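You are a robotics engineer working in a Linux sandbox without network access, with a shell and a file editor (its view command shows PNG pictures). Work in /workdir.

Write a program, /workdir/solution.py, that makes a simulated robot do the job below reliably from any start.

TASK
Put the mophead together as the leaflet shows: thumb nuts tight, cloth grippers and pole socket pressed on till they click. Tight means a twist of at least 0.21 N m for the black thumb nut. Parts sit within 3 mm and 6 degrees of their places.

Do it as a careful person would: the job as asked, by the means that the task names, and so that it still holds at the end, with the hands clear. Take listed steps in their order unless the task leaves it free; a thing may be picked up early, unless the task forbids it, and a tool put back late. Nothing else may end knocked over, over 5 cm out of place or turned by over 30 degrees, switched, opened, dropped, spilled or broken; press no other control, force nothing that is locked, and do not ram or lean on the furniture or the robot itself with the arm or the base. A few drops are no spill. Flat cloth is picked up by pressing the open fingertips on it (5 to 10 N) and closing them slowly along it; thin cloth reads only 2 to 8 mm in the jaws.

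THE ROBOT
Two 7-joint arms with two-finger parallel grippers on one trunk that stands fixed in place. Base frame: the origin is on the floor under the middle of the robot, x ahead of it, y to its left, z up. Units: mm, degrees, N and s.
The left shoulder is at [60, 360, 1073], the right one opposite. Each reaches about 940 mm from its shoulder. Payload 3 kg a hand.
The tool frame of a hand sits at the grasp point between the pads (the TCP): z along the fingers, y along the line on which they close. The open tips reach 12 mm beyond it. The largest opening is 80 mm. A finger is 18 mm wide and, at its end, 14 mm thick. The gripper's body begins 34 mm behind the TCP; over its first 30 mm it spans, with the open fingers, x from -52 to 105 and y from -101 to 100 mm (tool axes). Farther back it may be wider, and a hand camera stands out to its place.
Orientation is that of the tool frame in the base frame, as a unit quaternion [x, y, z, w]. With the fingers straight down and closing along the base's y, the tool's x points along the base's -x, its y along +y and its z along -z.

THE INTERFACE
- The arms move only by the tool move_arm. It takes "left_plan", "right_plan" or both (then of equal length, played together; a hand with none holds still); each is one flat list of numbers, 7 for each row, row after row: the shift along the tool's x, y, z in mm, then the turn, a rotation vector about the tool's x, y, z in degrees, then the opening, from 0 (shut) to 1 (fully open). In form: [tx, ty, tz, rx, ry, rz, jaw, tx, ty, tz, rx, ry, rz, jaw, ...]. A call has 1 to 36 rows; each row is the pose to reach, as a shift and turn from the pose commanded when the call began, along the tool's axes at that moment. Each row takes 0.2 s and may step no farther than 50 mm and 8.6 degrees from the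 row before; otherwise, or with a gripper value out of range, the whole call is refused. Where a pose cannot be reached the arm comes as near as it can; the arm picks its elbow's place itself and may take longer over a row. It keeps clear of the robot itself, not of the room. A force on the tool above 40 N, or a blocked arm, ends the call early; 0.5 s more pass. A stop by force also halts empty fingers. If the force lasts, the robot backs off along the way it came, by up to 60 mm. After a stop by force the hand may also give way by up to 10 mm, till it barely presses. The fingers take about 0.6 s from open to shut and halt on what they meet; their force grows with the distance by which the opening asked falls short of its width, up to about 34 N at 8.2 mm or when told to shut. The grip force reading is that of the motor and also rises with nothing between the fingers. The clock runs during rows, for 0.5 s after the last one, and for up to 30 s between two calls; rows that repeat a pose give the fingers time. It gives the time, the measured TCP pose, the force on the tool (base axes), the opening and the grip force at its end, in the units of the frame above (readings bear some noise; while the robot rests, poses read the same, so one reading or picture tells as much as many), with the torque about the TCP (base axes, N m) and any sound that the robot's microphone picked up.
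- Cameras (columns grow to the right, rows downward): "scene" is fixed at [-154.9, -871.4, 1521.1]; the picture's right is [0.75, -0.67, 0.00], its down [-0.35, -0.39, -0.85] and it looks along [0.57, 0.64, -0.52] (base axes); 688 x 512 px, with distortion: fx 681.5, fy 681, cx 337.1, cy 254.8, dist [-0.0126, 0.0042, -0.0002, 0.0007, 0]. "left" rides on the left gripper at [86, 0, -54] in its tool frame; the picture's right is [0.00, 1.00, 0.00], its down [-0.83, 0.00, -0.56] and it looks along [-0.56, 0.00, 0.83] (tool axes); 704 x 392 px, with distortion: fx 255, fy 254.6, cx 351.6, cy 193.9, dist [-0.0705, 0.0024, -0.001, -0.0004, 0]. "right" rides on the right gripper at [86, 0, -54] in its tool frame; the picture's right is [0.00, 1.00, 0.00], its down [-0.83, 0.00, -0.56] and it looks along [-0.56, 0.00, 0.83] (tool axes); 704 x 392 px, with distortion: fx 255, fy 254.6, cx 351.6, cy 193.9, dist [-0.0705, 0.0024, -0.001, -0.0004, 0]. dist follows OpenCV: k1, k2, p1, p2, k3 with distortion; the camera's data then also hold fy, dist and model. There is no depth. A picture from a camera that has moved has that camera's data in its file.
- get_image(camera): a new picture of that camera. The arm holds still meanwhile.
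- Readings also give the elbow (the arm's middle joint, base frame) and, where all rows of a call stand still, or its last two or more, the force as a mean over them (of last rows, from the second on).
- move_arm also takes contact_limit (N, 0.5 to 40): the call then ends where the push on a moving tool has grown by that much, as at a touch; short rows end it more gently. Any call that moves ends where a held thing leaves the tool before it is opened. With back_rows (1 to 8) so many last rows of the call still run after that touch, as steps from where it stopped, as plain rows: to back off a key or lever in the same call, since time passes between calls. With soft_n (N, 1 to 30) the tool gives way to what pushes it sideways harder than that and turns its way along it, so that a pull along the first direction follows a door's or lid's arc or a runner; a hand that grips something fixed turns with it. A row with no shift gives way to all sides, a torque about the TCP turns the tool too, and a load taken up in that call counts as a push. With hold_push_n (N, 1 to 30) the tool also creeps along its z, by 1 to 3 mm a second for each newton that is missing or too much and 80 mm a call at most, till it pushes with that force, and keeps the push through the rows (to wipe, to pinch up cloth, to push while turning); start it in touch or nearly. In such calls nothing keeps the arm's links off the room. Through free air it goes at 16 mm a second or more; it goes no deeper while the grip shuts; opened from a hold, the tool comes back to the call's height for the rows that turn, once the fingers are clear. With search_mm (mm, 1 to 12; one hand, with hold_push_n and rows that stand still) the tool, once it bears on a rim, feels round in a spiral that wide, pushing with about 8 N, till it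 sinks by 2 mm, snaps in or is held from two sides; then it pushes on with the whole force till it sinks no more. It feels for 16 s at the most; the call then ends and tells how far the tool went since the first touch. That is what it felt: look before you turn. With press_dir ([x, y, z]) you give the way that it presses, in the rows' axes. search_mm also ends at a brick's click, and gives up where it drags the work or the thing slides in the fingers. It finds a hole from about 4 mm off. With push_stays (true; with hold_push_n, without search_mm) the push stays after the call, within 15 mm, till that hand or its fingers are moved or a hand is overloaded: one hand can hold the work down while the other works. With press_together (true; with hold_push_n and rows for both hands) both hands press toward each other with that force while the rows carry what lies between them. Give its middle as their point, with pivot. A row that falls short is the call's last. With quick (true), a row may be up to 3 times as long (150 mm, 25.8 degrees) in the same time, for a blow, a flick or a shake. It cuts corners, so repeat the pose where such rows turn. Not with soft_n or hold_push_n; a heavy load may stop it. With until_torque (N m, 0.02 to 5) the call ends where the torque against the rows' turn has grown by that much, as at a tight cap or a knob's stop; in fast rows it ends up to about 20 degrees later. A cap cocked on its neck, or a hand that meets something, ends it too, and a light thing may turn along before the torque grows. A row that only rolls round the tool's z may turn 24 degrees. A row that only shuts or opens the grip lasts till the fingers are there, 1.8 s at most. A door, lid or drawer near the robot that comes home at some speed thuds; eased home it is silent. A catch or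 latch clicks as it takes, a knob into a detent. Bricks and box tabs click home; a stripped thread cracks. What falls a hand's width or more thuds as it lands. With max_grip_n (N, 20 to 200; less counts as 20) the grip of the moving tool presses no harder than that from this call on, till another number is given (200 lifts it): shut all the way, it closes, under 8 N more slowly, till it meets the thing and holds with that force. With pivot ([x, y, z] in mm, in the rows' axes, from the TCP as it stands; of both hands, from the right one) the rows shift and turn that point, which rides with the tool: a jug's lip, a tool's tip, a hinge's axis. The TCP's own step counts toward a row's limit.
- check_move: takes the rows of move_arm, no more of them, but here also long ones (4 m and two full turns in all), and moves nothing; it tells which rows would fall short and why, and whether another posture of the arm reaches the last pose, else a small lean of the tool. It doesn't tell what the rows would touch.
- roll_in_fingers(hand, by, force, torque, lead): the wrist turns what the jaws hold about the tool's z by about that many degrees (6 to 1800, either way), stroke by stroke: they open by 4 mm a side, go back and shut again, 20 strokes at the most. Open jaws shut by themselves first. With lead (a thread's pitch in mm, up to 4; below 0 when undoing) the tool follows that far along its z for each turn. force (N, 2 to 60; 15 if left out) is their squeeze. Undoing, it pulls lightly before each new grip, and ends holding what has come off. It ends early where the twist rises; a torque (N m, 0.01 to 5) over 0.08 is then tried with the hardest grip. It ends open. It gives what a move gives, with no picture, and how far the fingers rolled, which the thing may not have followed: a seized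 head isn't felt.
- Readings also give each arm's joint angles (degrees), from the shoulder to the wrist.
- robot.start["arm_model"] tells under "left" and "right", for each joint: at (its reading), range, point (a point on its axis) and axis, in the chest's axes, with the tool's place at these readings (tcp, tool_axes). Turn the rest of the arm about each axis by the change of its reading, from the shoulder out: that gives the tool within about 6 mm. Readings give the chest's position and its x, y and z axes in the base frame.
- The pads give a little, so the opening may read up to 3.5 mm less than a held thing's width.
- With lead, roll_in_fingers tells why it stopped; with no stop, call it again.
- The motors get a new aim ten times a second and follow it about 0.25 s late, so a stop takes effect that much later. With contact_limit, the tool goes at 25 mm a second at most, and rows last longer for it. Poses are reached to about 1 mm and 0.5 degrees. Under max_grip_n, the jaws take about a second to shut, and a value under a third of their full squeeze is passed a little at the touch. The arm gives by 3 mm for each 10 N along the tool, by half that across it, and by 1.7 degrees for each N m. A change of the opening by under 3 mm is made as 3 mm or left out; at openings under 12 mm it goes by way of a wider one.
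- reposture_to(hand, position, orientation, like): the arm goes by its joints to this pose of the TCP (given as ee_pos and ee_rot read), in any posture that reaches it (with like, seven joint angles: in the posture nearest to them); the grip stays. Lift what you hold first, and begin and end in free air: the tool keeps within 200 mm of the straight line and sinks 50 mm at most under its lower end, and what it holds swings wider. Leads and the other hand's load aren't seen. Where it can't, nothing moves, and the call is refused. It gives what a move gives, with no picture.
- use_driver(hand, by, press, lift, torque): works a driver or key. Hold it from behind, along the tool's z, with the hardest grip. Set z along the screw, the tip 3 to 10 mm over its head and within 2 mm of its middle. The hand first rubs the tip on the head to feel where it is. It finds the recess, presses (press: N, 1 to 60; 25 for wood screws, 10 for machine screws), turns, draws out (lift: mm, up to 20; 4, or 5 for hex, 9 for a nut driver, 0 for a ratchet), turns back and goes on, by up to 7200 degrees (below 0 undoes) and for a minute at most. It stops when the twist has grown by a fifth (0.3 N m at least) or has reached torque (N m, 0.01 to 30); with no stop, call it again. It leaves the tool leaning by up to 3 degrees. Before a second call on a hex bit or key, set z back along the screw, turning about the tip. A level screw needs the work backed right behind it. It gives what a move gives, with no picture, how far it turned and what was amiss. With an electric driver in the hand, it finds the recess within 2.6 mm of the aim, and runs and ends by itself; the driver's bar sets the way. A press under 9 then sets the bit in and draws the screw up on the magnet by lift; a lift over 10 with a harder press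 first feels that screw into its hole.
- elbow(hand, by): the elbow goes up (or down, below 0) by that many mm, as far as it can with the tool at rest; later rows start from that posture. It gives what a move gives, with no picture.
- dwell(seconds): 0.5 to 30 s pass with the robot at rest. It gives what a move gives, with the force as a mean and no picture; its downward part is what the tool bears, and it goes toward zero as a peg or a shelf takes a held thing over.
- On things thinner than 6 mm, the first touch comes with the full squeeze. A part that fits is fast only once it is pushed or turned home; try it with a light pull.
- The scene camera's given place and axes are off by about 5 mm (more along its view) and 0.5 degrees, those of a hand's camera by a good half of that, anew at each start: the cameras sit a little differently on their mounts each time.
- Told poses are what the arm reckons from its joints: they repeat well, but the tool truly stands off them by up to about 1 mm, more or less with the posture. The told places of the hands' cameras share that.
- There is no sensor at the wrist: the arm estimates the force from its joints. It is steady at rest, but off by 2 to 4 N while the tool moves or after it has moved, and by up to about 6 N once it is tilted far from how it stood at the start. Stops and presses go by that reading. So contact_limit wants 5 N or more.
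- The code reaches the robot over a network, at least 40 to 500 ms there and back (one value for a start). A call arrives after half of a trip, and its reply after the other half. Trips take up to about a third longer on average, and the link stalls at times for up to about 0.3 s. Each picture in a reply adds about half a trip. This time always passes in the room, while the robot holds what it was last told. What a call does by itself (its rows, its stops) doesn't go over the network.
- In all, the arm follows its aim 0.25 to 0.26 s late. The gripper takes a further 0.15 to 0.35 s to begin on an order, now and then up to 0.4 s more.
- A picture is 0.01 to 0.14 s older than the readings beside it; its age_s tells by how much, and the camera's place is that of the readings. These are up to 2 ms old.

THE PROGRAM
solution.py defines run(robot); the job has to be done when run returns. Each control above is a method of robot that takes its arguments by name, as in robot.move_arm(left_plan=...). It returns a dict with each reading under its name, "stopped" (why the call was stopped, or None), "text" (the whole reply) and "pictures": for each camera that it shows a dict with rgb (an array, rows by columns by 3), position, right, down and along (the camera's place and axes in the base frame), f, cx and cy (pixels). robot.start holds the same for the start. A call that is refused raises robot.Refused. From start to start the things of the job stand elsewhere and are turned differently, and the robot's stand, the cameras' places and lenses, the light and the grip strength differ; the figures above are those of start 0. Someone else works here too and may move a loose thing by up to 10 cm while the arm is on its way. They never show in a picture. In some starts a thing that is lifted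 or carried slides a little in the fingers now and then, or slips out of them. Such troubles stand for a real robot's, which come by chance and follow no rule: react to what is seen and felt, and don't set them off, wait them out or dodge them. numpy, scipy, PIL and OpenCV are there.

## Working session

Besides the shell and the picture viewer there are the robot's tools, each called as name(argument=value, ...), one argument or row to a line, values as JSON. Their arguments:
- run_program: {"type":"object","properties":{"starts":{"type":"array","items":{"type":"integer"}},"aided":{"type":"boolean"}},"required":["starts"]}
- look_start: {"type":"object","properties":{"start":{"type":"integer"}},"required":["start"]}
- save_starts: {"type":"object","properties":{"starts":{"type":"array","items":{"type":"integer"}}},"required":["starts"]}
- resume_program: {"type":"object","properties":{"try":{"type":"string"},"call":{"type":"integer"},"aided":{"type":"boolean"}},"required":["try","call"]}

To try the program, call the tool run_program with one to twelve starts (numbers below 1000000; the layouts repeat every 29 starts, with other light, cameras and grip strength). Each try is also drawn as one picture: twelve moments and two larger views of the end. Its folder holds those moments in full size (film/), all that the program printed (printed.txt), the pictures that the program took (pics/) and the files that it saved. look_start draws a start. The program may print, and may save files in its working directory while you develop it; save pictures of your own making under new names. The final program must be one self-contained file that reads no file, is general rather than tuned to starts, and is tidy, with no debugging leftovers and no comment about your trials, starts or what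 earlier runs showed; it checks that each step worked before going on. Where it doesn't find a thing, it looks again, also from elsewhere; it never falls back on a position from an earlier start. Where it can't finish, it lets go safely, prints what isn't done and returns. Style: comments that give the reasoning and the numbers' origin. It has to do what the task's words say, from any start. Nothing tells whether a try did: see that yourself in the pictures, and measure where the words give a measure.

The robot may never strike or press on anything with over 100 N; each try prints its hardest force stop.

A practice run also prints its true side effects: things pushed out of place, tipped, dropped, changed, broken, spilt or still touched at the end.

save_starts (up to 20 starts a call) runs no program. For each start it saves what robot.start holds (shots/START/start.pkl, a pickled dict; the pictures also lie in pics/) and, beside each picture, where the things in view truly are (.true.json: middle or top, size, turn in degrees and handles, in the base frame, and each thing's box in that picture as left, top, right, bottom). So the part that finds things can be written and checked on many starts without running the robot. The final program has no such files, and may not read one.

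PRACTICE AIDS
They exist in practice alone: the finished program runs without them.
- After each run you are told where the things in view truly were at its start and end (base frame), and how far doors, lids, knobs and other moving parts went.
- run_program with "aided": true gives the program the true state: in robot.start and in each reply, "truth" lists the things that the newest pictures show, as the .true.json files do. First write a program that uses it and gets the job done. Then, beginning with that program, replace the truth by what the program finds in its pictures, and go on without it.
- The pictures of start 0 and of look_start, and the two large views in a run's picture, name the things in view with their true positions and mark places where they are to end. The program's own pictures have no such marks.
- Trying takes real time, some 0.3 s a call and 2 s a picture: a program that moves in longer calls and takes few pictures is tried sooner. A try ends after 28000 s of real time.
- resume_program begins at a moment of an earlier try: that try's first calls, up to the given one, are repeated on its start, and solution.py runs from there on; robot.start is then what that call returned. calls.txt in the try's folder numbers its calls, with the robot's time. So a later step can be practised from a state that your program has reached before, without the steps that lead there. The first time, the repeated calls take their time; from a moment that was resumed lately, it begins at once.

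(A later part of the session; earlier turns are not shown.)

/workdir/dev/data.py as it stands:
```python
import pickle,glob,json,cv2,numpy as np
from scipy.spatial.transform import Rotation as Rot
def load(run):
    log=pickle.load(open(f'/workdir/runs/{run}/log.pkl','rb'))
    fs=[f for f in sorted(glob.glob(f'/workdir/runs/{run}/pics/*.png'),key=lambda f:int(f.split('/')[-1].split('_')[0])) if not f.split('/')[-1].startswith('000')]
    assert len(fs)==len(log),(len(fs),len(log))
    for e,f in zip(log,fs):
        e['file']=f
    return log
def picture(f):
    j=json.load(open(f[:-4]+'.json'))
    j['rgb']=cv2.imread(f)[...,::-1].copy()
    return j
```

```bash
cd /workdir && cat src/d_motion.py src/b_vision.py
```

```text
# ---------------------------------------------------------------------------
# Moving. A stance is a hand's place as five numbers: x, y, z, yaw and pitch. At pitch 0 the fingers
# point down and the camera looks along the yaw; a pitch over 0 swings the fingers forward and the camera
# down. The yaw counts on past 180 degrees, so that a move never winds the wrist into its stop.
# ---------------------------------------------------------------------------

class Trouble(Exception):
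    """Something did not go as planned; a new look and a new try may mend it."""


def tool_at(stance):
    return pose(stance[:3], spin(UP * stance[3]) @ spin((0, -stance[4], 0)) @ np.diag([-1, 1, -1]))


def stance_of(tool, near_yaw):
    yaw = near_yaw + wrap(heading(tool[:3, 1]) - 90 - near_yaw)
    ahead, _, up = spin(UP * -yaw) @ tool[:3, 2]
    return np.array([*tool[:3, 3], yaw, np.degrees(np.arctan2(ahead, -up))])


def stance_for(at, grip, near_yaw):
    """The stance that gives a part the pose at, when grip is its pose in the tool's axes."""
    stance = stance_of(at @ np.linalg.inv(grip), near_yaw)
    stance[:3] += at[:3, 3] - place(tool_at(stance), grip[:3, 3])
    return stance


def raised(stance, by):
    return stance + (0, 0, by, 0, 0)


class Arm:
    """One arm, with its camera and what it holds."""

    def __init__(self, robot, name):
        self.robot, self.name, self.side = robot, name, SIDE[name]
        self.shoulder = np.array([60.0, 360 * self.side, 1073])
        self.park = np.array([400, 520 * self.side, 1040, 0, 0], float)
        self.reading = robot.start
        self.camera = Camera(robot.start["pictures"][name], self.tool)
        self.opening = 80.0
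        self.load = None  # the part in the jaws, with its pose in the tool's axes
        self.lost_at = []  # the way that the hand went while a part last slipped out of them
        self.clicks = 0  # how many have been heard in its moves
        self.aim = self.tool  # the pose last commanded, from which the rows of the next call count
        self.stance = stance_of(self.aim, self.easy_yaw(self.aim[:3, 3]))

    @property
    def tool(self):
        return pose(self.reading[self.name + "_ee_pos"],
                    Rotation.from_quat(self.reading[self.name + "_ee_rot"]).as_matrix())

    @property
    def width(self):
        return self.reading[self.name + "_width"]

    def easy_yaw(self, position):
        """The yaw at which the last joint stands in the middle of its range."""
        return heading(position[:3] - self.shoulder) - 45 * self.side

    def stance_at(self, position, yaw, pitch=0):
        """The stance with that yaw, wound the way that is easiest on the wrist."""
        easy = self.easy_yaw(position)
        return np.array([*position, easy + wrap(yaw - easy), pitch])

    def strain(self, stance):
        """0 for an easy stance, 1 near the end of a joint's range. The lengths are those of the arm's model."""
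        along = tool_at(stance)[:3, 2]
        out = stance[:3] - 207 * along - self.shoulder
        aside = out - (out @ along) * along
        span = np.linalg.norm(out - 88 * aside / np.linalg.norm(aside))  # from the shoulder to the sixth joint
        outward = 90 - angle_between(along, out * (1, 1, 0))
        return max((span - 470) / 236, (300 - span) / 90,  # the elbow allows 201 to 719 mm
                   outward / 55,  # the sixth joint ends soon after, as the fingers point away from the shoulder
                   abs(stance[3] - self.easy_yaw(stance)) / 150)  # the last one turns 164 degrees either way

    def rows(self, stances):
        steps = [np.linalg.inv(self.aim) @ tool_at(stance) for stance in stances]
        return {self.name + "_plan": [float(number) for step in steps
                                      for number in (*step[:3, 3], *spin_of(step[:3, :3]), self.opening / 80)]}

    def still_rows(self, count):
        return {self.name + "_plan": [0, 0, 0, 0, 0, 0, float(self.opening / 80)] * count}

    def reaches(self, stances):
        """Asks the robot whether the hand can go through these stances, from where it is."""
        path = [self.stance]
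        for stance in stances:
            path += list(np.linspace(path[-1], stance, int(np.abs(stance - path[-1])[3:].max() / 60) + 2)[1:])
        try:
            return "fall short" not in self.robot.check_move(**self.rows(path[1:]))["text"]
        except self.robot.Refused:
            return False

    def take_stock(self):
        """After a stop or a push, the pose commanded is about the one measured."""
        self.aim = self.tool
        self.stance = stance_of(self.aim, self.stance[3])

    def order(self, rows, stance=None, **options):
        """Runs rows that end at a stance, or else stand still. Tells whether the hand was stopped."""
        start = self.tool[:3, 3]
        try:
            self.reading = self.robot.move_arm(**rows, **options)
        except self.robot.Refused as refusal:
            raise Trouble(f"the {self.name} arm refused a move: {refusal}") from refusal
        if stance is not None:
            self.stance, self.aim = stance, tool_at(stance)
        stopped = self.reading["stopped"] or ""
        if stopped or "hold_push_n" in options:
            self.take_stock()
        self.clicks += sum(line.startswith("heard") and ("snap" in line or "click" in line)
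                           for line in self.reading["text"].splitlines())
        if self.load and (self.width < 4 or "left the tool" in stopped):
            kind, self.load, self.lost_at = self.load.kind, None, np.linspace(start, self.tool[:3, 3], 5)
            raise Trouble(f"the {kind} slipped out of the {self.name} hand")
        return bool(stopped)

    def move(self, to, step=45, turn=7, **options):
        """Moves in a straight line, by rows of step mm and turn degrees. Tells whether the hand was stopped."""
        askew = np.linalg.norm(spin_of(tool_at(self.stance)[:3, :3].T @ self.aim[:3, :3]))
        count = max(np.linalg.norm((to - self.stance)[:3]) / step,
                    np.linalg.norm((to - self.stance)[3:]) / max(turn - askew, 1), 1)
        path = np.linspace(self.stance, to, int(np.ceil(count)) + 1)[1:]
        return any(self.order(self.rows([*part, part[-1]]), part[-1], **options)
                   for part in np.array_split(path, (len(path) - 1) // 24 + 1))  # a call turns under 180 degrees

    def miss(self, stance):
        return stance - stance_of(self.tool, stance[3])

    def go(self, to, **options):
        """A move through free air, which has to arrive."""
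        for _ in range(3):
            if self.move(to, **options):
                raise Trouble(f"the {self.name} hand was stopped on its way: {self.reading['stopped']}")
            if np.abs(self.miss(to)).max() < 3:  # poses are reached to about 1 mm
                return
            self.take_stock()
        raise Trouble(f"the {self.name} hand does not reach {to[:3].round()}")

    def settle(self, to):
        """Takes out some of the last millimetre that friction in the joints leaves."""
        for _ in range(2):
            if np.abs(self.miss(to) * (1, 1, 0.5, 0.5, 0.5)).max() > 0.5:
                self.move(self.stance + self.miss(to), step=10)

    def lower(self, by):
        """Goes straight down and stops at a touch (the force reading is off by up to 4 N in a move)."""
        return self.move(raised(self.stance, -by), step=3, contact_limit=7)

    def push(self, by, force):
        """Pushes straight down, so slowly that a part that snaps in is not run hard into its stop."""
        return self.move(raised(self.stance, -by), step=1, contact_limit=force)

    def bear_down(self, force, rows=3, **options):
        """Keeps a force straight down, whichever way the hand points."""
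        self.order(self.still_rows(rows), hold_push_n=force, press_dir=[float(v) for v in -self.aim[2, :3]], **options)

    def grip(self, opening):
        self.opening = min(opening, 80)
        self.order(self.still_rows(1))

    def let_go(self):
        self.load = None
        self.grip(self.width + 11)  # the pads give by up to 3.5 mm

    def look(self):
        picture = self.robot.get_image(camera=self.name)["pictures"][self.name]
        return View(picture, self.camera, self.width, self.load)


# ---------------------------------------------------------------------------
# Seeing: a shape is drawn into a picture and its pose is fitted to the edges there
# ---------------------------------------------------------------------------

def told_pose(picture):
    """A camera's pose as the robot tells it; its axes are the picture's right, down and along."""
    axes = np.array([picture["right"], picture["down"], picture["along"]], float).T
    return pose(picture["position"], Rotation.from_matrix(axes).as_matrix())


class Camera:
    """A hand's camera: where it is said to sit on the tool, and how far it truly sits off that."""

    def __init__(self, picture, tool):
        self.seat = np.linalg.inv(tool) @ told_pose(picture)
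        self.error = np.eye(4)


class View:
    """One picture of a hand's camera, with its colours taken relative to the bench's."""

    def __init__(self, picture, camera, opening, load=None):
        self.camera, self.told = camera, told_pose(picture)
        self.tool = self.told @ np.linalg.inv(camera.seat)
        self.hand = Thing("hand", self.tool, PALM[:1] + fingers(round(opening, 1)))
        self.lens = np.array([[picture["f"], 0, picture["cx"]],
                              [0, picture.get("fy", picture["f"]), picture["cy"]], [0, 0, 1]], float)
        self.dist = np.array(picture.get("dist", np.zeros(5)), float)
        rgb = cv2.GaussianBlur(np.asarray(picture["rgb"], np.float32), (0, 0), 0.8)  # against the grain
        self.size = np.array(rgb.shape[1::-1])
        rgb /= self.bench_colour(rgb, [load.within(self.tool)] if load else [])
        self.image = np.dstack([rgb.mean(axis=2), 2.5 * (rgb[..., 2] - rgb[..., 0])])

    @property
    def at(self):
        return self.told @ self.camera.error

    @property
    def eye(self):
        return self.at[:3, 3]

    def bench_colour(self, rgb, held):
        """The bench is the largest bright area in front of the robot; the exposure follows the view."""
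        pixels = np.mgrid[4:self.size[0]:8, 4:self.size[1]:8].reshape(2, -1).T
        rays = self.rays(pixels)
        spots = self.onto(rays, BENCH)
        free = self.draw(rays, held)[1] < 0
        ahead = free & (rays[:, 2] < 0) & (np.abs(spots[:, 0] - 520) < 220) & (np.abs(spots[:, 1] - 50) < 330)
        chosen = pixels[ahead if ahead.sum() > 150 else free]
        colours = rgb[chosen[:, 1], chosen[:, 0]]
        light = colours[:, :2].sum(axis=1)
        return np.median(colours[light > 0.75 * np.percentile(light, 85)], axis=0)

    def project(self, points, at=None):
        """The pixels of points; those behind the camera or far out of its field land off the picture."""
        q = place(np.linalg.inv(self.at if at is None else at), points)
        depth = np.maximum(q[..., 2], np.hypot(q[..., 0], q[..., 1]) / 2.2 + 1e-6)
        x, y = q[..., 0] / depth, q[..., 1] / depth
        k1, k2, p1, p2, k3 = self.dist
        r = x * x + y * y
        scale = 1 + r * (k1 + r * (k2 + r * k3))
        bent = np.stack([x * scale + 2 * p1 * x * y + p2 * (r + 2 * x * x),
                         y * scale + 2 * p2 * x * y + p1 * (r + 2 * y * y)], axis=-1)
        return bent * np.diag(self.lens)[:2] + self.lens[:2, 2]

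    def rays(self, pixels):
        flat = cv2.undistortPointsIter(np.array(pixels, float).reshape(-1, 1, 2), self.lens, self.dist,
                                       None, None, (cv2.TERM_CRITERIA_COUNT, 20, 0)).reshape(-1, 2)
        rays = np.c_[flat, np.ones(len(flat))] @ self.at[:3, :3].T
        return rays / np.linalg.norm(rays, axis=1, keepdims=True)

    def onto(self, rays, height):
        """Where rays meet a level plane."""
        return self.eye + rays * ((height - self.eye[2]) / np.minimum(rays[:, 2:], -1e-3))

    def inside(self, pixels, margin=3):
        return np.all((pixels >= margin) & (pixels <= self.size - 1 - margin), axis=-1)

    def read(self, pixels):
        """The colours at pixels, which may lie between whole ones."""
        image, at = self.image, np.clip(pixels, 0, self.size - 1.001)
        x, y = at[..., 0].astype(int), at[..., 1].astype(int)
        a, b = at[..., :1] - x[..., None], at[..., 1:] - y[..., None]
        return ((image[y, x] * (1 - a) + image[y, x + 1] * a) * (1 - b)
                + (image[y + 1, x] * (1 - a) + image[y + 1, x + 1] * a) * b)

    def draw(self, rays, things, bare=False):
        """The colour that each ray ought to show, and the number of the solid it meets (-1: the bench)."""
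        colours, solid_met = np.tile(BENCH_COLOUR, (len(rays), 1)), np.full(len(rays), -1)
        nearest, number = np.full(len(rays), np.inf), 0
        for thing in things if bare else [*things, self.hand]:
            eye, own_rays = place(np.linalg.inv(thing.at), self.eye), rays @ thing.at[:3, :3]
            # The light comes from above; but the top of a held part lies in the hand's shadow.
            on_top = -0.15 if np.linalg.norm(thing.middle - self.tool[:3, 3]) < 35 else 0.35
            for solid in thing.solids:
                met, length, normals = solid.hit(eye, own_rays)
                front = length < nearest[met]
                met = met[front]
                light = 0.65 + on_top * np.clip(normals[front] @ thing.at[2, :3], 0, 1)
                colours[met], solid_met[met], nearest[met] = light[:, None] * solid.colour, number, length[front]
                number += 1
        return colours, solid_met


class Edges:
    """The edges that a thing ought to show in a view, each with the step in colour across it."""

    def __init__(self, view, thing, others, bare=False):
        eye = place(np.linalg.inv(thing.at), view.eye)
        spacing = 2.5 * np.linalg.norm(eye) / view.lens[0, 0]  # a point every 2.5 px
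        pieces = [solid.seen_edges(eye, spacing) for solid in thing.solids]
        owner = np.concatenate([np.full(len(piece[0]), i) for i, piece in enumerate(pieces)])
        points, ways = (np.concatenate(column) for column in zip(*pieces))
        pixels = view.project(place(thing.at, points))
        along = view.project(place(thing.at, points + 0.1 * ways)) - pixels
        across = along[:, ::-1] * (1, -1) / (np.linalg.norm(along, axis=1, keepdims=True) + 1e-9)
        # Two pixels to either side: nearer edges than that run together in the blur.
        colours, solid = view.draw(view.rays(np.r_[pixels - 2 * across, pixels + 2 * across]), [thing, *others], bare)
        before, after = np.split(colours, 2)
        step = np.nan_to_num(after - before)
        contrast = np.linalg.norm(step, axis=1)
        keep = (solid.reshape(2, -1) == owner).any(axis=0) & (contrast > 0.25) & (view.inside(pixels, 5) | bare)
        self.view, self.points, self.pixels, self.across = view, points[keep], pixels[keep], across[keep]
        self.owner = owner[keep]
        self.step = step[keep] / contrast[keep, None] ** 2
        self.trust = np.minimum(contrast[keep] / 0.7, 1)

    def strength(self, pixels, pick=slice(None)):
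        """How much of its expected step each edge shows at pixels (one row of them to an edge)."""
        across = self.across[pick, None]
        change = self.view.read(pixels + across) - self.view.read(pixels - across)
        return np.sum(change * self.step[pick, None], axis=-1) / 0.5  # 2 px hold half of a blurred step

    def best_shift(self, radius):
        """The shift in the picture, within so many pixels, at which most edges are met; and their share."""
        pick = slice(None, None, len(self.points) // 90 + 1)
        shifts = np.mgrid[-radius:radius + 0.1:1.5, -radius:radius + 0.1:1.5].reshape(2, -1).T
        met = np.clip(self.strength(self.pixels[pick, None] + shifts, pick), -0.3, 0.6).mean(axis=0) / 0.6
        return shifts[met.argmax()], met.max()

    def match(self, reach, shift=0.0):
        """Looks across each edge for its step: the pixels where it lies, and a weight (0: not found)."""
        offsets = np.arange(-reach - 0.5, reach + 0.6, 0.5)
        start = self.pixels + shift
        profile = self.strength(start[:, None] + offsets[:, None] * self.across[:, None])
        left, middle, right = profile[:, :-2], profile[:, 1:-1], profile[:, 2:]
        peak = (middle >= left) & (middle > right) & (middle > 0.25)
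        merit = np.where(peak, np.minimum(middle, 1) * (1 - 0.5 * (offsets[1:-1] / reach) ** 2), 0)
        best = np.arange(len(start)), merit.argmax(axis=1)
        bend = np.minimum(left[best] - 2 * middle[best] + right[best], -1e-6)
        offset = offsets[1:-1][best[1]] + np.clip(0.25 * (left[best] - right[best]) / bend, -0.25, 0.25)
        weight = np.where(peak[best], np.minimum(middle[best], 1) * self.trust, 0)
        return start + offset[:, None] * self.across, weight


def fit(views, thing, others, play, axes=np.eye(3), search=0, calibrate=False):
    """Moves a thing to where its edges are seen. Gives the share of its edges found, and their number.

    play is how far the thing may lie from its present pose: mm along and degrees about the given axes.
    With calibrate, the mounting error of the views' camera is found too (a few mm, under half a degree).
    """
    camera, start, start_error = views[0].camera, thing.at, views[0].camera.error
    eyes = {view: view.at for view in views}
    spread = np.r_[play, [3, 3, 5, 0.3, 0.3, 0.3] if calibrate else np.zeros(6)]
    free = np.flatnonzero(spread)

    def poses(units):
        change = np.zeros(12)
        change[free] = units * spread[free]
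        return (pose(start[:3, 3] + axes @ change[:3], spin(axes @ change[3:6]) @ start[:3, :3]),
                pose(change[6:9], spin(change[9:])))

    def misses(units):
        at, error = poses(units)
        return np.concatenate([np.sum((e.view.project(place(at, e.points), eyes[e.view] @ error) - pixels)
                                      * e.across, axis=1) for e, (pixels, _) in zip(edges, found)])

    units = np.zeros(len(free))
    for stage, reach in enumerate((4, 3, 2, 1.5)):
        edges = [e for e in (Edges(view, thing, others) for view in views) if len(e.points) >= 8]
        if not edges:
            return 0.0, 0
        found = [e.match(reach, e.best_shift(search)[0] if search and stage == 0 else 0.0) for e in edges]
        weight = np.concatenate([w for _, w in found])
        for turn in range(4):
            miss = misses(units)
            slopes = np.array([misses(units + 1e-3 * unit) - miss for unit in np.eye(len(free))]) / 1e-3
            # Edges are good to about 0.3 px, but neighbours err alike, so each counts as 1 px.
            firm = weight if stage == turn == 0 else weight / (1 + (miss * 3 / reach) ** 2)
            if len(free):
                units = units - np.linalg.solve((slopes * firm) @ slopes.T + np.eye(len(free)),
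                                                (slopes * firm) @ miss + units)
        thing.at, error = poses(units)
        camera.error = start_error @ error
    trust = np.concatenate([e.trust for e in edges])
    return float(trust[(weight > 0) & (np.abs(misses(units)) < 1.2)].sum() / trust.sum()), len(trust)
```

```bash
cd /workdir && cat src/a_geometry.py; cat dev/harness.py; cat dev/r.py; ls runs | tail -20
```

```text
import collections
import contextlib
import functools
import itertools

import cv2
import numpy as np
from scipy.spatial import ConvexHull
from scipy.spatial.transform import Rotation

BENCH = 740.0  # height of the bench top
UP = np.array([0.0, 0.0, 1.0])
HANDS = ("left", "right")
SIDE = {"left": 1, "right": -1}  # the sign of y on a hand's own side
OTHER = {"left": "right", "right": "left"}


# ---------------------------------------------------------------------------
# Poses: 4 x 4 matrices in mm, angles in degrees
# ---------------------------------------------------------------------------

def spin(vector):
    """The rotation matrix of a rotation vector."""
    return Rotation.from_rotvec(np.array(vector, float), degrees=True).as_matrix()


def spin_of(matrix):
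    """The rotation vector of a rotation matrix."""
    return Rotation.from_matrix(matrix).as_rotvec(degrees=True)


def pose(position=(0, 0, 0), rotation=np.eye(3)):
    matrix = np.eye(4)
    matrix[:3, :3], matrix[:3, 3] = rotation, position
    return matrix


def place(matrix, points):
    """Points given in a pose's own axes, as seen from outside."""
    return np.asarray(points, float) @ matrix[:3, :3].T + matrix[:3, 3]


def shifted(matrix, by):
    return pose(matrix[:3, 3] + by, matrix[:3, :3])


def turned(matrix, yaw):
    """A pose turned about its own z."""
    return matrix @ pose(rotation=spin(UP * yaw))


def heading(vector):
    return np.degrees(np.arctan2(vector[1], vector[0]))


def wrap(angle, period=360.0):
    return (angle + period / 2) % period - period / 2


def angle_between(a, b):
    return np.degrees(np.arctan2(np.linalg.norm(np.cross(a, b)), a @ b))


def gap(a, b):
    """The level distance between two points."""
    return float(np.hypot(a[0] - b[0], a[1] - b[1]))


# ---------------------------------------------------------------------------
# Shapes: each thing is a few convex solids. The same shapes tell what a
# picture ought to show and how near the hand comes to a thing.
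# ---------------------------------------------------------------------------

# Colours of faces that look up, as (brightness, blueness): see View. The bench is (1, 0) in full light
# and darker near things. Blueness does not change in a shadow, so it carries most edges.
BENCH_COLOUR = (0.8, 0.0)
BLUE, DEEP_BLUE, BORE = (0.52, 1.1), (0.2, 0.55), (0.12, 0.45)
WHITE, BLACK, SHADE = (1.1, 0.3), (0.25, 0.1), (0.13, 0.1)
YELLOW, DEEP_YELLOW, BRASS = (0.72, -1.85), (0.3, -0.5), (0.45, -0.9)
UNKNOWN = (np.nan, np.nan)  # hides what lies behind it and gives no edges itself


class Solid:
    """The convex hull of some points, with its faces and edges."""

    def __init__(self, points, colour):
        self.points, self.colour = np.array(points, float), np.array(colour)
        hull = ConvexHull(self.points)
        self.planes, face = np.unique(hull.equations.round(5) + 0.0, axis=0, return_inverse=True)
        face = face.ravel()
        edges = np.array([(*np.delete(corners, k), face[i], face[j])
                          for i, (corners, others) in enumerate(zip(hull.simplices, hull.neighbors))
                          for k, j in enumerate(others) if j > i and face[i] != face[j]])
        self.ends, self.sides = self.points[edges[:, :2]], edges[:, 2:]
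        normals = self.planes[self.sides, :3]
        self.sharp = np.sum(normals[:, 0] * normals[:, 1], axis=1) < 0.5  # folds by over 60 degrees
        self.middle = (self.points.min(axis=0) + self.points.max(axis=0)) / 2
        self.radius = np.linalg.norm(self.points - self.middle, axis=1).max()
        wire = np.concatenate([np.linspace(a, b, int(np.linalg.norm(b - a) / 6) + 2) for a, b in self.ends])
        self.wire = wire[np.unique((wire / 4).round(), axis=0, return_index=True)[1]]  # points along its edges

    def hit(self, eye, rays):
        """The unit rays from eye that meet the solid: their numbers, lengths and the faces' normals."""
        to = self.middle - eye
        near = np.flatnonzero(to @ to - np.maximum(rays @ to, 0) ** 2 < self.radius ** 2)
        slope = rays[near] @ self.planes[:, :3].T + 1e-12
        length = -(self.planes[:, :3] @ eye + self.planes[:, 3]) / slope
        enters = np.where(slope < 0, length, -np.inf)
        first = enters.max(axis=1)
        met = (first > 0) & (first < np.where(slope > 0, length, np.inf).min(axis=1))
        return near[met], first[met], self.planes[enters[met].argmax(axis=1), :3]

    def seen_edges(self, eye, spacing):
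        """Points and directions along the outline and the sharp folds that face the eye."""
        facing = (self.planes[:, :3] @ eye + self.planes[:, 3] > 0)[self.sides]
        ends = self.ends[(facing[:, 0] != facing[:, 1]) | (facing[:, 0] & self.sharp)]
        along = ends[:, 1] - ends[:, 0]
        length = np.linalg.norm(along, axis=1)
        run = np.cumsum(length)
        at = np.arange(spacing / 2, length.sum(), spacing)
        edge = np.searchsorted(run, at)
        way = along[edge] / length[edge, None]
        return ends[edge, 1] - way * (run[edge] - at)[:, None], way

    def distance(self, points):
        """How far points lie outside (a little too short near corners, which errs on the safe side)."""
        return (points @ self.planes[:, :3].T + self.planes[:, 3]).max(axis=-1)


def slab(half_x, half_y, corner, low, high, colour, at=(0, 0), bevel=(0, 0)):
    """An upright block with rounded corners; bevel takes its lower and upper rim off."""
    layers = [(low, bevel[0]), (low + bevel[0], 0), (high - bevel[1], 0), (high, bevel[1])]
    points = []
    for z, inset in dict.fromkeys(layers):
        for angle in np.radians(np.arange(7.5, 360, 15) if corner else np.arange(45, 360, 90)):
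            c, s = np.cos(angle), np.sin(angle)
            points.append((at[0] + np.sign(c) * (half_x - corner) + (corner - inset) * c,
                           at[1] + np.sign(s) * (half_y - corner) + (corner - inset) * s, z))
    return Solid(points, colour)


def drum(radius, low, high, colour, at=(0, 0), bevel=(0, 0)):
    return slab(radius, radius, radius, low, high, colour, at, bevel)


def mouth(radius, z, colour, at=(0, 0), layer=1):
    """A hole or a mark, as a thin coloured disc on a face."""
    return drum(radius, z - 0.03 * layer, z + 0.03 * layer, colour, at)


def box(x, y, z, colour=UNKNOWN):
    return Solid(list(itertools.product(x, y, z)), colour)


# The parts, measured in close pictures. Each has its origin in its middle and z up as it is mounted,
# except the frame, whose origin lies on the bench. x is the long way of frame, plate and the post's pins.
HOLES = [(u, v) for u in (-103, 103) for v in (-26, 26)]
STUDS = [(-48, 0), (48, 0)]
SHAPES = {
    "frame": [slab(133, 48, 10, 0, 6, SHADE), slab(135.4, 50.3, 13, 6, 14.7, BLUE, bevel=(1.5, 0.8)),
              slab(63.8, 21, 0, 14.7, 28.5, BLUE),
              slab(13.55, 13.55, 0, 28, 28.53, DEEP_BLUE), slab(25.6, 5.5, 0, 28, 28.56, DEEP_BLUE),
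              *[mouth(10.8, 14.7, SHADE, at) for at in HOLES],
              *[drum(3, 28.5, 48, UNKNOWN, at) for at in STUDS]],
    "cloth gripper": [drum(14.7, -1.7, 7.7, WHITE, bevel=(1.2, 0)), drum(10, -8, -1.7, WHITE)],
    "post": [slab(12.7, 12.7, 1.4, -28, -15, BLACK, bevel=(0.8, 0.8)), drum(8.8, -15, 28, BLACK, bevel=(0, 2.3)),
             Solid(drum(4.8, -24, 24, BLACK).points[:, ::-1] - (0, 0, 20.5), BLACK)],
    "plate": [slab(64.1, 21, 3.7, -4, 4, WHITE, bevel=(0.7, 0.7)),
              *[mouth(radius, z, (0.4, 0), at) for z in (-4, 4)
                for radius, at in [(9.6, (0, 0)), (3.4, STUDS[0]), (3.4, STUDS[1])]]],
    "rest": [box((-50, 50), (-12, 12), (0, 12))],  # the wooden block that the plate comes on
    "nut": [drum(14.2, -6, 6, BLACK, bevel=(0.8, 1)), mouth(5.1, 6, BRASS), mouth(2.9, 6, SHADE, layer=2)],
    "ring": [drum(14.9, -6, 6, YELLOW, bevel=(0.5, 0.5)), *[mouth(9.6, z, DEEP_YELLOW) for z in (-6, 6)]],
    "socket": [drum(14, -35, 35, BLUE, bevel=(0.5, 0.5)), mouth(9.3, -35, BORE), mouth(10.6, 35, BORE)],
}

# The gripper's body, the bracket behind it and the camera on its stalk, in the tool's axes: the
# maker's outer measures, with the undersides (34, 45 and 49 mm behind the TCP) found by touch.
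PALM = [box((-32, 32), (-101, 101), (-100, -34)), box((-52, -30), (-35, 35), (-110, -45))]
CAMERA_BODY = [box((62, 106), (-20, 20), (-90, -48)), box((30, 64), (-12, 12), (-110, -62))]
WRIST = [box((-55, 55), (-55, 55), (-330, -100))]


@functools.lru_cache(maxsize=64)
def fingers(opening):
    """Two pads with the links that lead outward and back from them."""
    solids = []
    for side in (-1, 1):
        y = side * (opening / 2 + np.array([-0.5, 14.5, 6, 14, 30]))
        solids.append(box((-9.5, 9.5), y[:2], (-10, 12.3)))
        solids.append(Solid([(x, *yz) for x in (-10.5, 10.5) for yz in
                             [(y[2], -8), (y[1], -4), (y[4], -22), (y[4], -36), (y[3], -36)]], UNKNOWN))
    return solids


class Thing:
    """A shape at a pose."""

    def __init__(self, kind, at, solids=None):
        self.kind, self.at = kind, at
        self.solids = SHAPES[kind] if solids is None else solids

    @property
    def middle(self):
        return self.at[:3, 3]

    @property
    def axis(self):
        return self.at[:3, 2]

    @property
    def tilt(self):
        return angle_between(self.axis, UP)

    @property
    def upright(self):
        return self.tilt < 6

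    @property
    def leans(self):
        return 6 <= self.tilt <= 174

    @property
    def yaw(self):
        """The way that its axis leans, or else its long way."""
        return heading(self.axis if self.leans and self.kind != "plate" else self.at[:3, 0])

    @property
    def bottom(self):
        return self.corners()[:, 2].min()

    @property
    def top(self):
        return self.corners()[:, 2].max()

    def corners(self):
        return place(self.at, np.concatenate([solid.points for solid in self.solids]))

    def wire(self):
        return place(self.at, np.concatenate([solid.wire for solid in self.solids]))

    def within(self, outer):
        """The same thing, where its pose was given in the axes of an outer pose."""
        return Thing(self.kind, outer @ self.at, self.solids)

    def distance(self, points):
        own = place(np.linalg.inv(self.at), points)
        return np.min([solid.distance(own) for solid in self.solids], axis=0)


# ===== development harness =====
import pickle, time, traceback
np.set_printoptions(precision=1, suppress=True, linewidth=220)
LOG = dict(looks=[], fits=[], calls=[])
DEV = dict(calls=0, truth=[], time=0, job=None)
NOTES = []
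NAMES = {'mop frame': 'frame', 'swivel post': 'post', 'keeper plate': 'plate', 'yellow marker ring': 'ring',
         'pole socket': 'socket', 'black thumb nut': 'nut', 'cloth gripper': 'cloth gripper'}


def fmt(v):
    if isinstance(v, (float, np.floating)): return f"{v:.2f}"
    return str(v)


def note(tag, **kw):
    NOTES.append(f"[{DEV['calls']} t={DEV['time']:.0f}] {tag} " + " ".join(f"{k}={fmt(v)}" for k, v in kw.items()))


_print = print
def print(*a, **k):
    note('PRINT', text=a)
    _print(f"[{DEV['calls']}]", *a, **k)


class Proxy:
    def __init__(self, robot):
        self._r, self.start, self.Refused = robot, robot.start, robot.Refused

    def __getattr__(self, name):
        f = getattr(self._r, name)

        def call(**kw):
            DEV['calls'] += 1
            r = f(**kw)
            DEV['time'] = r.get('time', DEV['time'])
            if name == 'get_image': DEV['truth'] = r.get('truth', [])
            by = [k for k, _ in itertools.groupby(x.name for x in traceback.extract_stack()[:-1] if x.name not in ('order', 'run', '<module>', 'wrapper', 'look', '<genexpr>', 'move', '_run_code'))][-4:]
            hand = kw.get('camera') or ('left' if 'left_plan' in kw else 'right')
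            LOG['calls'].append(dict(n=DEV['calls'], name=name, by=by, hand=hand, opts={k: v for k, v in kw.items() if 'plan' not in k},
                                     r={k: v for k, v in r.items() if k not in ('pictures', 'truth', 'text')},
                                     text=[l for l in r['text'].split('\n') if not l.startswith(('time', 'left', 'right', 'chest'))]))
            heard = [l for l in r['text'].split('\n') if l.startswith('heard')]
            if heard: note('sound', heard=heard, by=by)
            if r.get('stopped') and 'as was asked' not in r['stopped'] and 'amount asked' not in r['stopped']:
                note('stopped', why=r['stopped'][:150], by=by)
            if name == 'move_arm' and ({'lower', 'push', 'bear_down'} & set(by)):
                arm = DEV['job'].arms[HANDS.index(hand)]
                z = r[hand + '_ee_pos'][2]
                if arm.load: z = arm.load.within(pose(r[hand + '_ee_pos'], Rotation.from_quat(r[hand + '_ee_rot']).as_matrix())).middle[2]
                note('touch', by=by[-3:], hand=hand, z=z, force=r[hand + '_ft_force'], stopped=bool(r['stopped']), w=r[hand + '_width'],
                     went=[l[-22:] for l in r['text'].split('\n') if 'first touch' in l])
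            return r
        return call


def dump(t):
    return None if t is None else (t.kind, t.at.copy())


_look = Arm.look
def look(self):
    v = _look(self)
    sc = DEV['job'].scene
    v.number = len(LOG['looks'])
    v.truth = DEV['truth']
    LOG['looks'].append(dict(call=DEV['calls'], hand=self.name, width=self.width, tool=self.tool, seat=self.camera.seat,
                             error=self.camera.error.copy(), load=dump(self.load), truth=DEV['truth'],
                             things=[dump(t) for t in sc.things()], mounted=[dump(t) for t in sc.mounted],
                             by=[f.name for f in traceback.extract_stack()[-4:-1]]))
    return v
Arm.look = look

_fit = fit
def fit(views, thing, others, play, *a, **kw):
    before = thing.at.copy()
    share, count = _fit(views, thing, others, play, *a, **kw)
    by = traceback.extract_stack()[-2].name
    if by not in ('find', 'find_fallen'):
        v = views[-1]
        T = [t for t in v.truth if NAMES.get(t['name']) == thing.kind]
        t = min(T, key=lambda t: gap(t['centre'], thing.middle)) if T else None
        LOG['fits'].append(dict(by=by, look=v.number, kind=thing.kind, before=before, at=thing.at.copy(), share=share,
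                                count=count, truth=t, tool=v.tool))
        err = thing.middle - t['centre'] + UP * 24 * (thing.kind == 'frame') if t else None
        note(by, kind=thing.kind, look=v.number, share=share, n=count, at=thing.middle, moved=thing.middle - before[:3, 3], err=err)
    return share, count

_bore = bore_radius
def bore_radius(view, socket):
    r = _bore(view, socket)
    note('bore', r=r)
    return r

_ff = find_fallen
def find_fallen(views, kind, others, spot):
    score, part = _ff(views, kind, others, spot)
    T = [t for v in views for t in v.truth if NAMES.get(t['name']) == kind]
    t = min(T, key=lambda t: gap(t['centre'], spot)) if T else None
    LOG.setdefault('fallen', []).append(dict(looks=[v.number for v in views], kind=kind, spot=spot, truth=t, at=part and part.at.copy(), score=score))
    note('FALLEN', kind=kind, looks=[v.number for v in views], spot=spot, score=float(score), at=part and part.middle, tilt=part and part.tilt, true=t and (t['centre'], t['tilt']))
    return score, part

_take = Job.take
def take(self, g):
    note('PLAN', kind=g.part.kind, tilt=g.part.tilt, hand=g.arm.name, grasp=g.stance, width=g.width, next=g.next, clearance=self.scene.room(g.part).clearance(g.stance, min(g.width + 12, 80)))
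    return _take(self, g)
Job.take = take

_move = Arm.move
def move(self, to, *a, **kw):
    y = self.stance[3]
    r = _move(self, to, *a, **kw)
    if 'until_torque' in kw:
        nut = None
        if AIDED:
            self.look()
            nut = min([t for t in DEV['truth'] if t['name'] == 'black thumb nut'], key=lambda t: gap(t['centre'], self.stance))['yaw']
        note('torque', swept=y - self.stance[3], of=y - to[3], nut=nut)
    return r
Arm.move = move

AIDED = False
def run(robot):
    global AIDED
    AIDED = 'truth' in robot.start
    job = DEV['job'] = Job(Proxy(robot))
    t0 = time.process_time()
    try:
        job.run()
    except Exception:
        note('CRASH', text=traceback.format_exc())
        _print(traceback.format_exc()[-500:])
    _print('END calls', DEV['calls'], 'time', DEV['time'], 'cpu', round(time.process_time() - t0), 'looks', len(LOG['looks']))
    pickle.dump(LOG, open('log.pkl', 'wb'))
    open('notes.txt', 'w').write('\n'.join(NOTES) + '\n')
exec(open('/workdir/dev/t.py').read())
class Cam: pass
def runlog(run):
    run=sorted(glob.glob(f'/workdir/runs/*{run}'))[-1]
    L=pickle.load(open(run+'/log.pkl','rb'))
    fs=[f for f in sorted(glob.glob(run+'/pics/*.png'),key=lambda f:int(f.split('/')[-1].split('_')[0])) if not f.split('/')[-1].startswith('000')]
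    fs=fs[len(fs)-len(L['looks']):]
    for e,f in zip(L['looks'],fs): e['file']=f
    L['run']=run
    return L
def getview(L,i):
    e=L['looks'][i];c=Cam();c.seat=e['seat'];c.error=e['error'].copy()
    later=[x for x in L['looks'][i:] if x['hand']==e['hand'] and not np.allclose(x['error'],np.eye(4))]
    if np.allclose(c.error,np.eye(4)) and later: c.error=later[0]['error'].copy()
    load=Thing(*e['load']) if e['load'] else None
    v=View(picture(e['file']),c,e['width'],load)
    sc=Scene();sc.mounted=[Thing(*m) for m in e['mounted']]
    T=[]
    for k,at in e['things']:
        if k=='leaflet': T.append(leaflet_at(at[:3,3],heading(at[:3,0])))
        elif k=='frame': T.append(Thing(k,at.copy(),sc.frame_solids()))
        else: T.append(Thing(k,at.copy()))
    v.things,v.load,v.e=T,load,e
    v.fits=[f for f in L['fits'] if f['look']==i]
    return v
def fitted(v):
    return [Thing(f['kind'],f['at'],v.things[0].solids if f['kind']=='frame' else None) for f in v.fits if f['by']!='find_parts']
def label(im,s):
    cv2.putText(im,str(s),(3,14),0,.5,(0,255,255),1);return im
class FakeRobot:
    def __init__(s,start): s.start=pickle.load(open(f'/workdir/shots/{start%29}/start.pkl','rb'))
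def replay_survey(run,start,idx=range(13),n=5):
    L=runlog(run);V=[getview(L,i) for i in idx]
    job=Job(FakeRobot(start));sc=job.scene
    fr=[f for f in L['fits'] if f['by']=='calibrate'][-1];sc.frame=Thing('frame',fr['at'].copy())
    sc.leaflet,_=find_leaflet(V,sc.frame,[sc.frame])
    job.find_parts(V[:n])
    sc.map_clutter(V)
    return job,V,L
def topview(job,L=None,S=.9):
    sc=job.scene
    im=np.full((int(720*S),int(1060*S),3),40,np.uint8)
    P=lambda p:(int((580-p[1])*S),int((900-p[0])*S))
    cv2.polylines(im,[np.array([P(p) for p in sc.outline[:,0]])],True,(120,120,120))
    for p in sc.clutter[np.argsort(sc.clutter[:,2])]:
        h=(p[2]-740)/130;cv2.circle(im,P(p),3,(int(255*(1-h)),int(255*(1-abs(2*h-1))),int(255*h)),-1)
    for t in sc.things():
        c=t.corners();c=c[c[:,2]<870] if t.kind=='leaflet' else c
        cv2.polylines(im,[cv2.convexHull(np.array([P(p) for p in c]))],True,(255,255,255))
    if L:
        for t in {(t['name'],tuple(t['centre'])):t for e in L['looks'][:13] for t in e['truth']}.values():
            if t['name'] not in NAMES: cv2.circle(im,P(t['centre']),4,(255,0,255),-1);cv2.putText(im,t['name'][:12],P(t['centre']),0,.4,(255,255,255))
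    return im
020_start3
020_start4
020_start5
020_start6
021_start2
021_start4
021_start5
022_start2
022_start4
023_start11
023_start2
023_start3
024_start6
024_start7
025_start1
025_start13
025_start14
025_start15
025_start18
025_start2
```

```bash
cd /workdir && head -50 runs/025_start1/notes.txt | cut -c1-220; cat dev/t.py; grep -n "stopped" runs/025_start15/notes.txt | grep -v "touch" | cut -c1-260
```

```text
[21 t=38] calibrate kind=frame look=9 share=0.94 n=3211 at=[483.1  62.1 740. ] moved=[-1.9  0.5  0. ] err=[0.1 0.1 0. ]
[30 t=54] calibrate kind=frame look=13 share=0.93 n=3212 at=[482.   61.1 740. ] moved=[-1.  -0.9  0. ] err=[-1.  -0.9  0. ]
[30 t=54] find_parts kind=post look=5 share=0.72 n=147 at=[382.6 273.2 768. ] moved=[-0.2 -0.1  0. ] err=[-1.4  0.2  0. ]
[30 t=54] find_parts kind=plate look=5 share=0.71 n=321 at=[370.4 101.4 756. ] moved=[ 1.9 -1.   0. ] err=[ 0.4 -0.6  0. ]
[30 t=54] find_parts kind=socket look=5 share=0.59 n=284 at=[589.8  53.8 754. ] moved=[-1.6  2.6  0. ] err=[ 0.8 -0.2  0. ]
[30 t=54] find_parts kind=socket look=5 share=0.60 n=284 at=[589.8  53.9 754. ] moved=[-0.3 -0.5  0. ] err=[ 0.8 -0.1  0. ]
[30 t=54] find_parts kind=socket look=5 share=0.65 n=273 at=[589.6  53.8 754. ] moved=[ 2.5 -0.6  0. ] err=[ 0.6 -0.2  0. ]
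[30 t=54] find_parts kind=cloth gripper look=5 share=0.76 n=184 at=[595.1 251.3 748. ] moved=[-0.5 -2.   0. ] err=[-0.9  0.3  0. ]
[30 t=54] find_parts kind=cloth gripper look=5 share=0.51 n=107 at=[582.1 -27.7 748. ] moved=[-2.2 -0.1  0. ] err=[2.1 0.3 0. ]
[30 t=54] find_parts kind=cloth gripper look=5 share=0.52 n=105 at=[582.1 -27.8 748. ] moved=[-1.   4.3  0. ] err=[2.1 0.2 0. ]
[30 t=54] find_parts kind=cloth gripper look=5 share=0.54 n=107 at=[581.9 -27.7 748. ] moved=[4.  0.9 0. ] err=[1.9 0.3 0. ]
[30 t=54] find_parts kind=cloth gripper look=5 share=0.53 n=107 at=[582.  -27.7 748. ] moved=[ 0.2 -0.2  0. ] err=[2.  0.3 0. ]
[30 t=54] find_parts kind=cloth gripper look=5 share=0.53 n=76 at=[ 292.  -126.8  748. ] moved=[-4.1 -0.8  0. ] err=[-1.  -0.8  0. ]
[30 t=54] find_parts kind=cloth gripper look=5 share=0.71 n=139 at=[483.1 335.9 748. ] moved=[ 0.4 -2.9  0. ] err=[-0.9 -1.1  0. ]
[30 t=54] find_parts kind=cloth gripper look=5 share=0.53 n=76 at=[ 291.9 -126.8  748. ] moved=[0. 0. 0.] err=[-1.1 -0.8  0. ]
[30 t=54] find_parts kind=ring look=5 share=0.62 n=132 at=[ 443.  -141.3  746. ] moved=[0.1 0.  0. ] err=[-0.  -0.3  0. ]
[30 t=54] find_parts kind=nut look=5 share=0.52 n=77 at=[358.9 -28.3 746. ] moved=[-2.9  0.1  0. ] err=[-0.1 -0.3  0. ]
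[30 t=54] find_parts kind=nut look=5 share=0.75 n=82 at=[276.2 140.7 746. ] moved=[-0.3  0.   0. ] err=[ 0.2 -1.3  0. ]
[30 t=54] find_parts kind=nut look=5 share=0.51 n=77 at=[358.8 -28.3 746. ] moved=[ 0.2 -0.1  0. ] err=[-0.2 -0.3  0. ]
[40 t=91] FALLEN kind=cloth gripper looks=[14, 15, 16] spot=[579.8 -27.2 755.5] score=0.92 at=[579.5 -27.7 748. ] tilt=0.00 true=([580.0, -28.0, 748.0], 0)
[50 t=109] FALLEN kind=cloth gripper looks=[17, 18, 19] spot=[ 293.1 -124.3  756. ] score=0.94 at=[ 293.4 -125.8  748. ] tilt=0.00 true=([293.0, -126.0, 748.0], 0)
[54 t=124] stopped why=stopped in row 3 (left hand): the force on the tool passed its limit at 42 N (the readings are from after the stop); the commanded pose is now the mea by=['survey', 'search', 'travel', 'go']
[54 t=124] PRINT text=('Looking again: the left hand was stopped on its way: stopped in row 3 (left hand): the force on the tool passed its limit at 42 N (the readings are from after the stop); the commanded pose is now 
[68 t=149] find_parts kind=post look=25 share=0.68 n=149 at=[382.6 273.2 768. ] moved=[ 0.7 -2.3  0. ] err=[-1.4  0.2  0. ]
[68 t=149] find_parts kind=plate look=25 share=0.68 n=324 at=[370.4 101.7 756. ] moved=[ 2.1 -1.1  0. ] err=[ 0.4 -0.3  0. ]
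[68 t=149] find_parts kind=socket look=25 share=0.63 n=286 at=[590.2  53.5 754. ] moved=[-0.9  2.2  0. ] err=[ 1.2 -0.5  0. ]
[68 t=149] find_parts kind=cloth gripper look=25 share=0.68 n=138 at=[482.9 336.  748. ] moved=[ 0.6 -2.6  0. ] err=[-1.1 -1.   0. ]
[68 t=149] find_parts kind=cloth gripper look=25 share=0.79 n=183 at=[595.  251.4 748. ] moved=[0.5 0.5 0. ] err=[-1.   0.4  0. ]
[68 t=149] find_parts kind=cloth gripper look=25 share=0.54 n=107 at=[582.1 -28.1 748. ] moved=[ 0.2 -0.2  0. ] err=[ 2.1 -0.1  0. ]
[68 t=149] find_parts kind=cloth gripper look=25 share=0.53 n=107 at=[582.2 -28.1 748. ] moved=[-2.2 -1.3  0. ] err=[ 2.2 -0.1  0. ]
[68 t=149] find_parts kind=cloth gripper look=25 share=0.51 n=107 at=[582.1 -28.2 748. ] moved=[-0.4  3.7  0. ] err=[ 2.1 -0.2  0. ]
[68 t=149] find_parts kind=cloth gripper look=25 share=0.51 n=78 at=[ 291.7 -126.8  748. ] moved=[-4.4 -1.   0. ] err=[-1.3 -0.8  0. ]
[68 t=149] find_parts kind=cloth gripper look=25 share=0.54 n=107 at=[582.1 -28.1 748. ] moved=[3.8 0.1 0. ] err=[ 2.1 -0.1  0. ]
[68 t=149] find_parts kind=cloth gripper look=25 share=0.51 n=79 at=[ 291.6 -126.8  748. ] moved=[ 0.1 -0.   0. ] err=[-1.4 -0.8  0. ]
[68 t=149] find_parts kind=ring look=25 share=0.60 n=133 at=[ 442.8 -141.3  746. ] moved=[0.2 0.  0. ] err=[-0.2 -0.3  0. ]
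[68 t=149] find_parts kind=nut look=25 share=0.65 n=82 at=[276.3 140.7 746. ] moved=[-0.2  0.   0. ] err=[ 0.3 -1.3  0. ]
[68 t=149] find_parts kind=nut look=25 share=0.52 n=77 at=[358.6 -28.2 746. ] moved=[-3.1 -0.   0. ] err=[-0.4 -0.2  0. ]
[68 t=149] find_parts kind=nut look=25 share=0.54 n=77 at=[358.5 -28.1 746. ] moved=[ 0.1 -0.   0. ] err=[-0.5 -0.1  0. ]
[79 t=189] FALLEN kind=cloth gripper looks=[26, 27, 28] spot=[580.1 -26.1 755.4] score=0.83 at=[579.9 -27.1 748. ] tilt=0.00 true=([580.0, -28.0, 748.0], 0)
[89 t=210] FALLEN kind=cloth gripper looks=[29, 30, 31] spot=[ 293.1 -126.5  759.1] score=0.88 at=[ 292.6 -126.2  748. ] tilt=0.00 true=([293.0, -126.0, 748.0], 0)
[93 t=224] stopped why=stopped in row 3 (left hand): the force on the tool passed its limit at 69 N (the readings are from after the stop); the commanded pose is now the mea by=['survey', 'search', 'travel', 'go']
[93 t=224] PRINT text=('Looking again: the left hand was stopped on its way: stopped in row 3 (left hand): the force on the tool passed its limit at 69 N (the readings are from after the stop); the commanded pose is now 
[107 t=249] find_parts kind=post look=37 share=0.70 n=148 at=[383.  272.8 768. ] moved=[-0.2 -0.2  0. ] err=[-1.  -0.2  0. ]
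[107 t=249] find_parts kind=plate look=37 share=0.66 n=320 at=[370.9 101.5 756. ] moved=[ 2.3 -1.6  0. ] err=[ 0.9 -0.5  0. ]
[107 t=249] find_parts kind=socket look=37 share=0.64 n=281 at=[590.3  53.7 754. ] moved=[-1.   2.2  0. ] err=[ 1.3 -0.3  0. ]
[107 t=249] find_parts kind=cloth gripper look=37 share=0.85 n=183 at=[595.1 251.7 748. ] moved=[ 0.3 -0.9  0. ] err=[-0.9  0.7  0. ]
[107 t=249] find_parts kind=cloth gripper look=37 share=0.55 n=107 at=[581.9 -27.7 748. ] moved=[-1.3  3.5  0. ] err=[1.9 0.3 0. ]
[107 t=249] find_parts kind=cloth gripper look=37 share=0.55 n=107 at=[581.9 -27.6 748. ] moved=[-1.9 -1.5  0. ] err=[1.9 0.4 0. ]
[107 t=249] find_parts kind=cloth gripper look=37 share=0.55 n=107 at=[581.8 -27.7 748. ] moved=[3.6 0.7 0. ] err=[1.8 0.3 0. ]
[107 t=249] find_parts kind=cloth gripper look=37 share=0.69 n=140 at=[482.7 336.3 748. ] moved=[-0.3 -2.1  0. ] err=[-1.3 -0.7  0. ]
import sys,glob,time
sys.path.insert(0,'/workdir/dev')
from data import *
for _f in sorted(glob.glob('/workdir/src/[a-f]_*.py')): exec(compile(open(_f).read(),_f,'exec'))
np.set_printoptions(precision=2,suppress=True,linewidth=200)
NAMES={'mop frame':'frame','swivel post':'post','keeper plate':'plate','yellow marker ring':'ring','pole socket':'socket','black thumb nut':'nut','cloth gripper':'cloth gripper'}
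def true_thing(t):
    k=NAMES[t['name']];c=np.array(t['centre'],float);R=spin(UP*t['yaw'])
    if k=='frame': c[2]=740
    if k=='socket' and t['tilt']>45: R=R@spin([0,90,0])
    return Thing(k,pose(c,R))
def cameras(s):
    d=pickle.load(open(f'/workdir/shots/{s%29}/start.pkl','rb'))
    return {h:Camera(d['pictures'][h],pose(d[h+'_ee_pos'],Rotation.from_quat(d[h+'_ee_rot']).as_matrix())) for h in HANDS}
def dataset(run,s):
    L=load(run);C=cameras(s);T={}
    for e in L:
        e['view']=View(picture(e['file']),C[e['hand']],e['width'])
        for t in e['truth']: T[(t['name'],tuple(t['centre']))]=t
    return L,C,[true_thing(t) for t in T.values() if t['name'] in NAMES],list(T.values())
def show(I):
    l,b=I[...,0],I[...,1]/5
    return np.clip(np.dstack([l+b,l,l-b])*170,0,255).astype(np.uint8)
def overlay(view,things,others=(),scale=3,crop=None,hand=False):
    im=show(view.image)
    im=cv2.resize(im,None,fx=scale,fy=scale,interpolation=cv2.INTER_CUBIC)
    P=[]
    for t in things:
        e=Edges(view,t,[o for o in [*things,*others] if o is not t])
        if not len(e.points): continue
        q,w=e.match(1.5);P.append(e.pixels)
        for p,ww in zip(e.pixels,w): cv2.circle(im,tuple(int(round(x)) for x in (p+.5)*scale-.5),1,(0,255,0) if ww>0 else (0,0,255),-1)
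    if hand:
        eye=place(np.linalg.inv(view.tool),view.eye)
        for so in view.hand.solids:
            for p in view.project(place(view.tool,so.seen_edges(eye,1.)[0])): cv2.circle(im,tuple(int(round(x)) for x in (p+.5)*scale-.5),1,(255,0,255),-1)
    if crop=='auto' and P:
        P=np.concatenate(P);c=((P.min(0)+P.max(0))/2).astype(int);h=60
        c=np.clip(c,h,view.size-h);crop=(c[0]-h,c[1]-h,c[0]+h,c[1]+h)
    if crop is not None and crop!='auto': im=im[crop[1]*scale:crop[3]*scale,crop[0]*scale:crop[2]*scale]
    return np.ascontiguousarray(im[::-1,::-1])
def sheet(ims,cols,out='/workdir/pics/a.png'):
    H=max(i.shape[0] for i in ims);W=max(i.shape[1] for i in ims)
    ims=[cv2.copyMakeBorder(i,0,H-i.shape[0],0,W-i.shape[1],0) for i in ims]
    while len(ims)%cols: ims.append(np.zeros_like(ims[0]))
    cv2.imwrite(out,np.vstack([np.hstack(ims[i:i+cols]) for i in range(0,len(ims),cols)]))
161:[601 t=1063] stopped why=stopped in row 1 (right hand): the force on the tool passed its limit at 40 N (the readings are from after the stop); the commanded pose is now the me by=['fetch', 'set_down', 'let_go', 'grip']
```

```bash
cd /workdir && cat dev/show.py; python dev/show.py 025_start1 mid 0 1 2 3 4 5
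```

```text
exec(open('/workdir/dev/r.py').read())
L=runlog(sys.argv[1]);mode=sys.argv[2]
ims=[]
for i in map(int,sys.argv[3:]):
    v=getview(L,i);T=fitted(v)
    if mode=='hand': im=overlay(v,T,scale=3,crop=(287,225,417,345),hand=True)
    elif mode=='mid': im=overlay(v,T,scale=2,crop=(232,130,472,370))
    else: im=overlay(v,T,scale=1)
    ims.append(label(im,i))
sheet(ims,{'hand':4,'mid':3}.get(mode,2))
```

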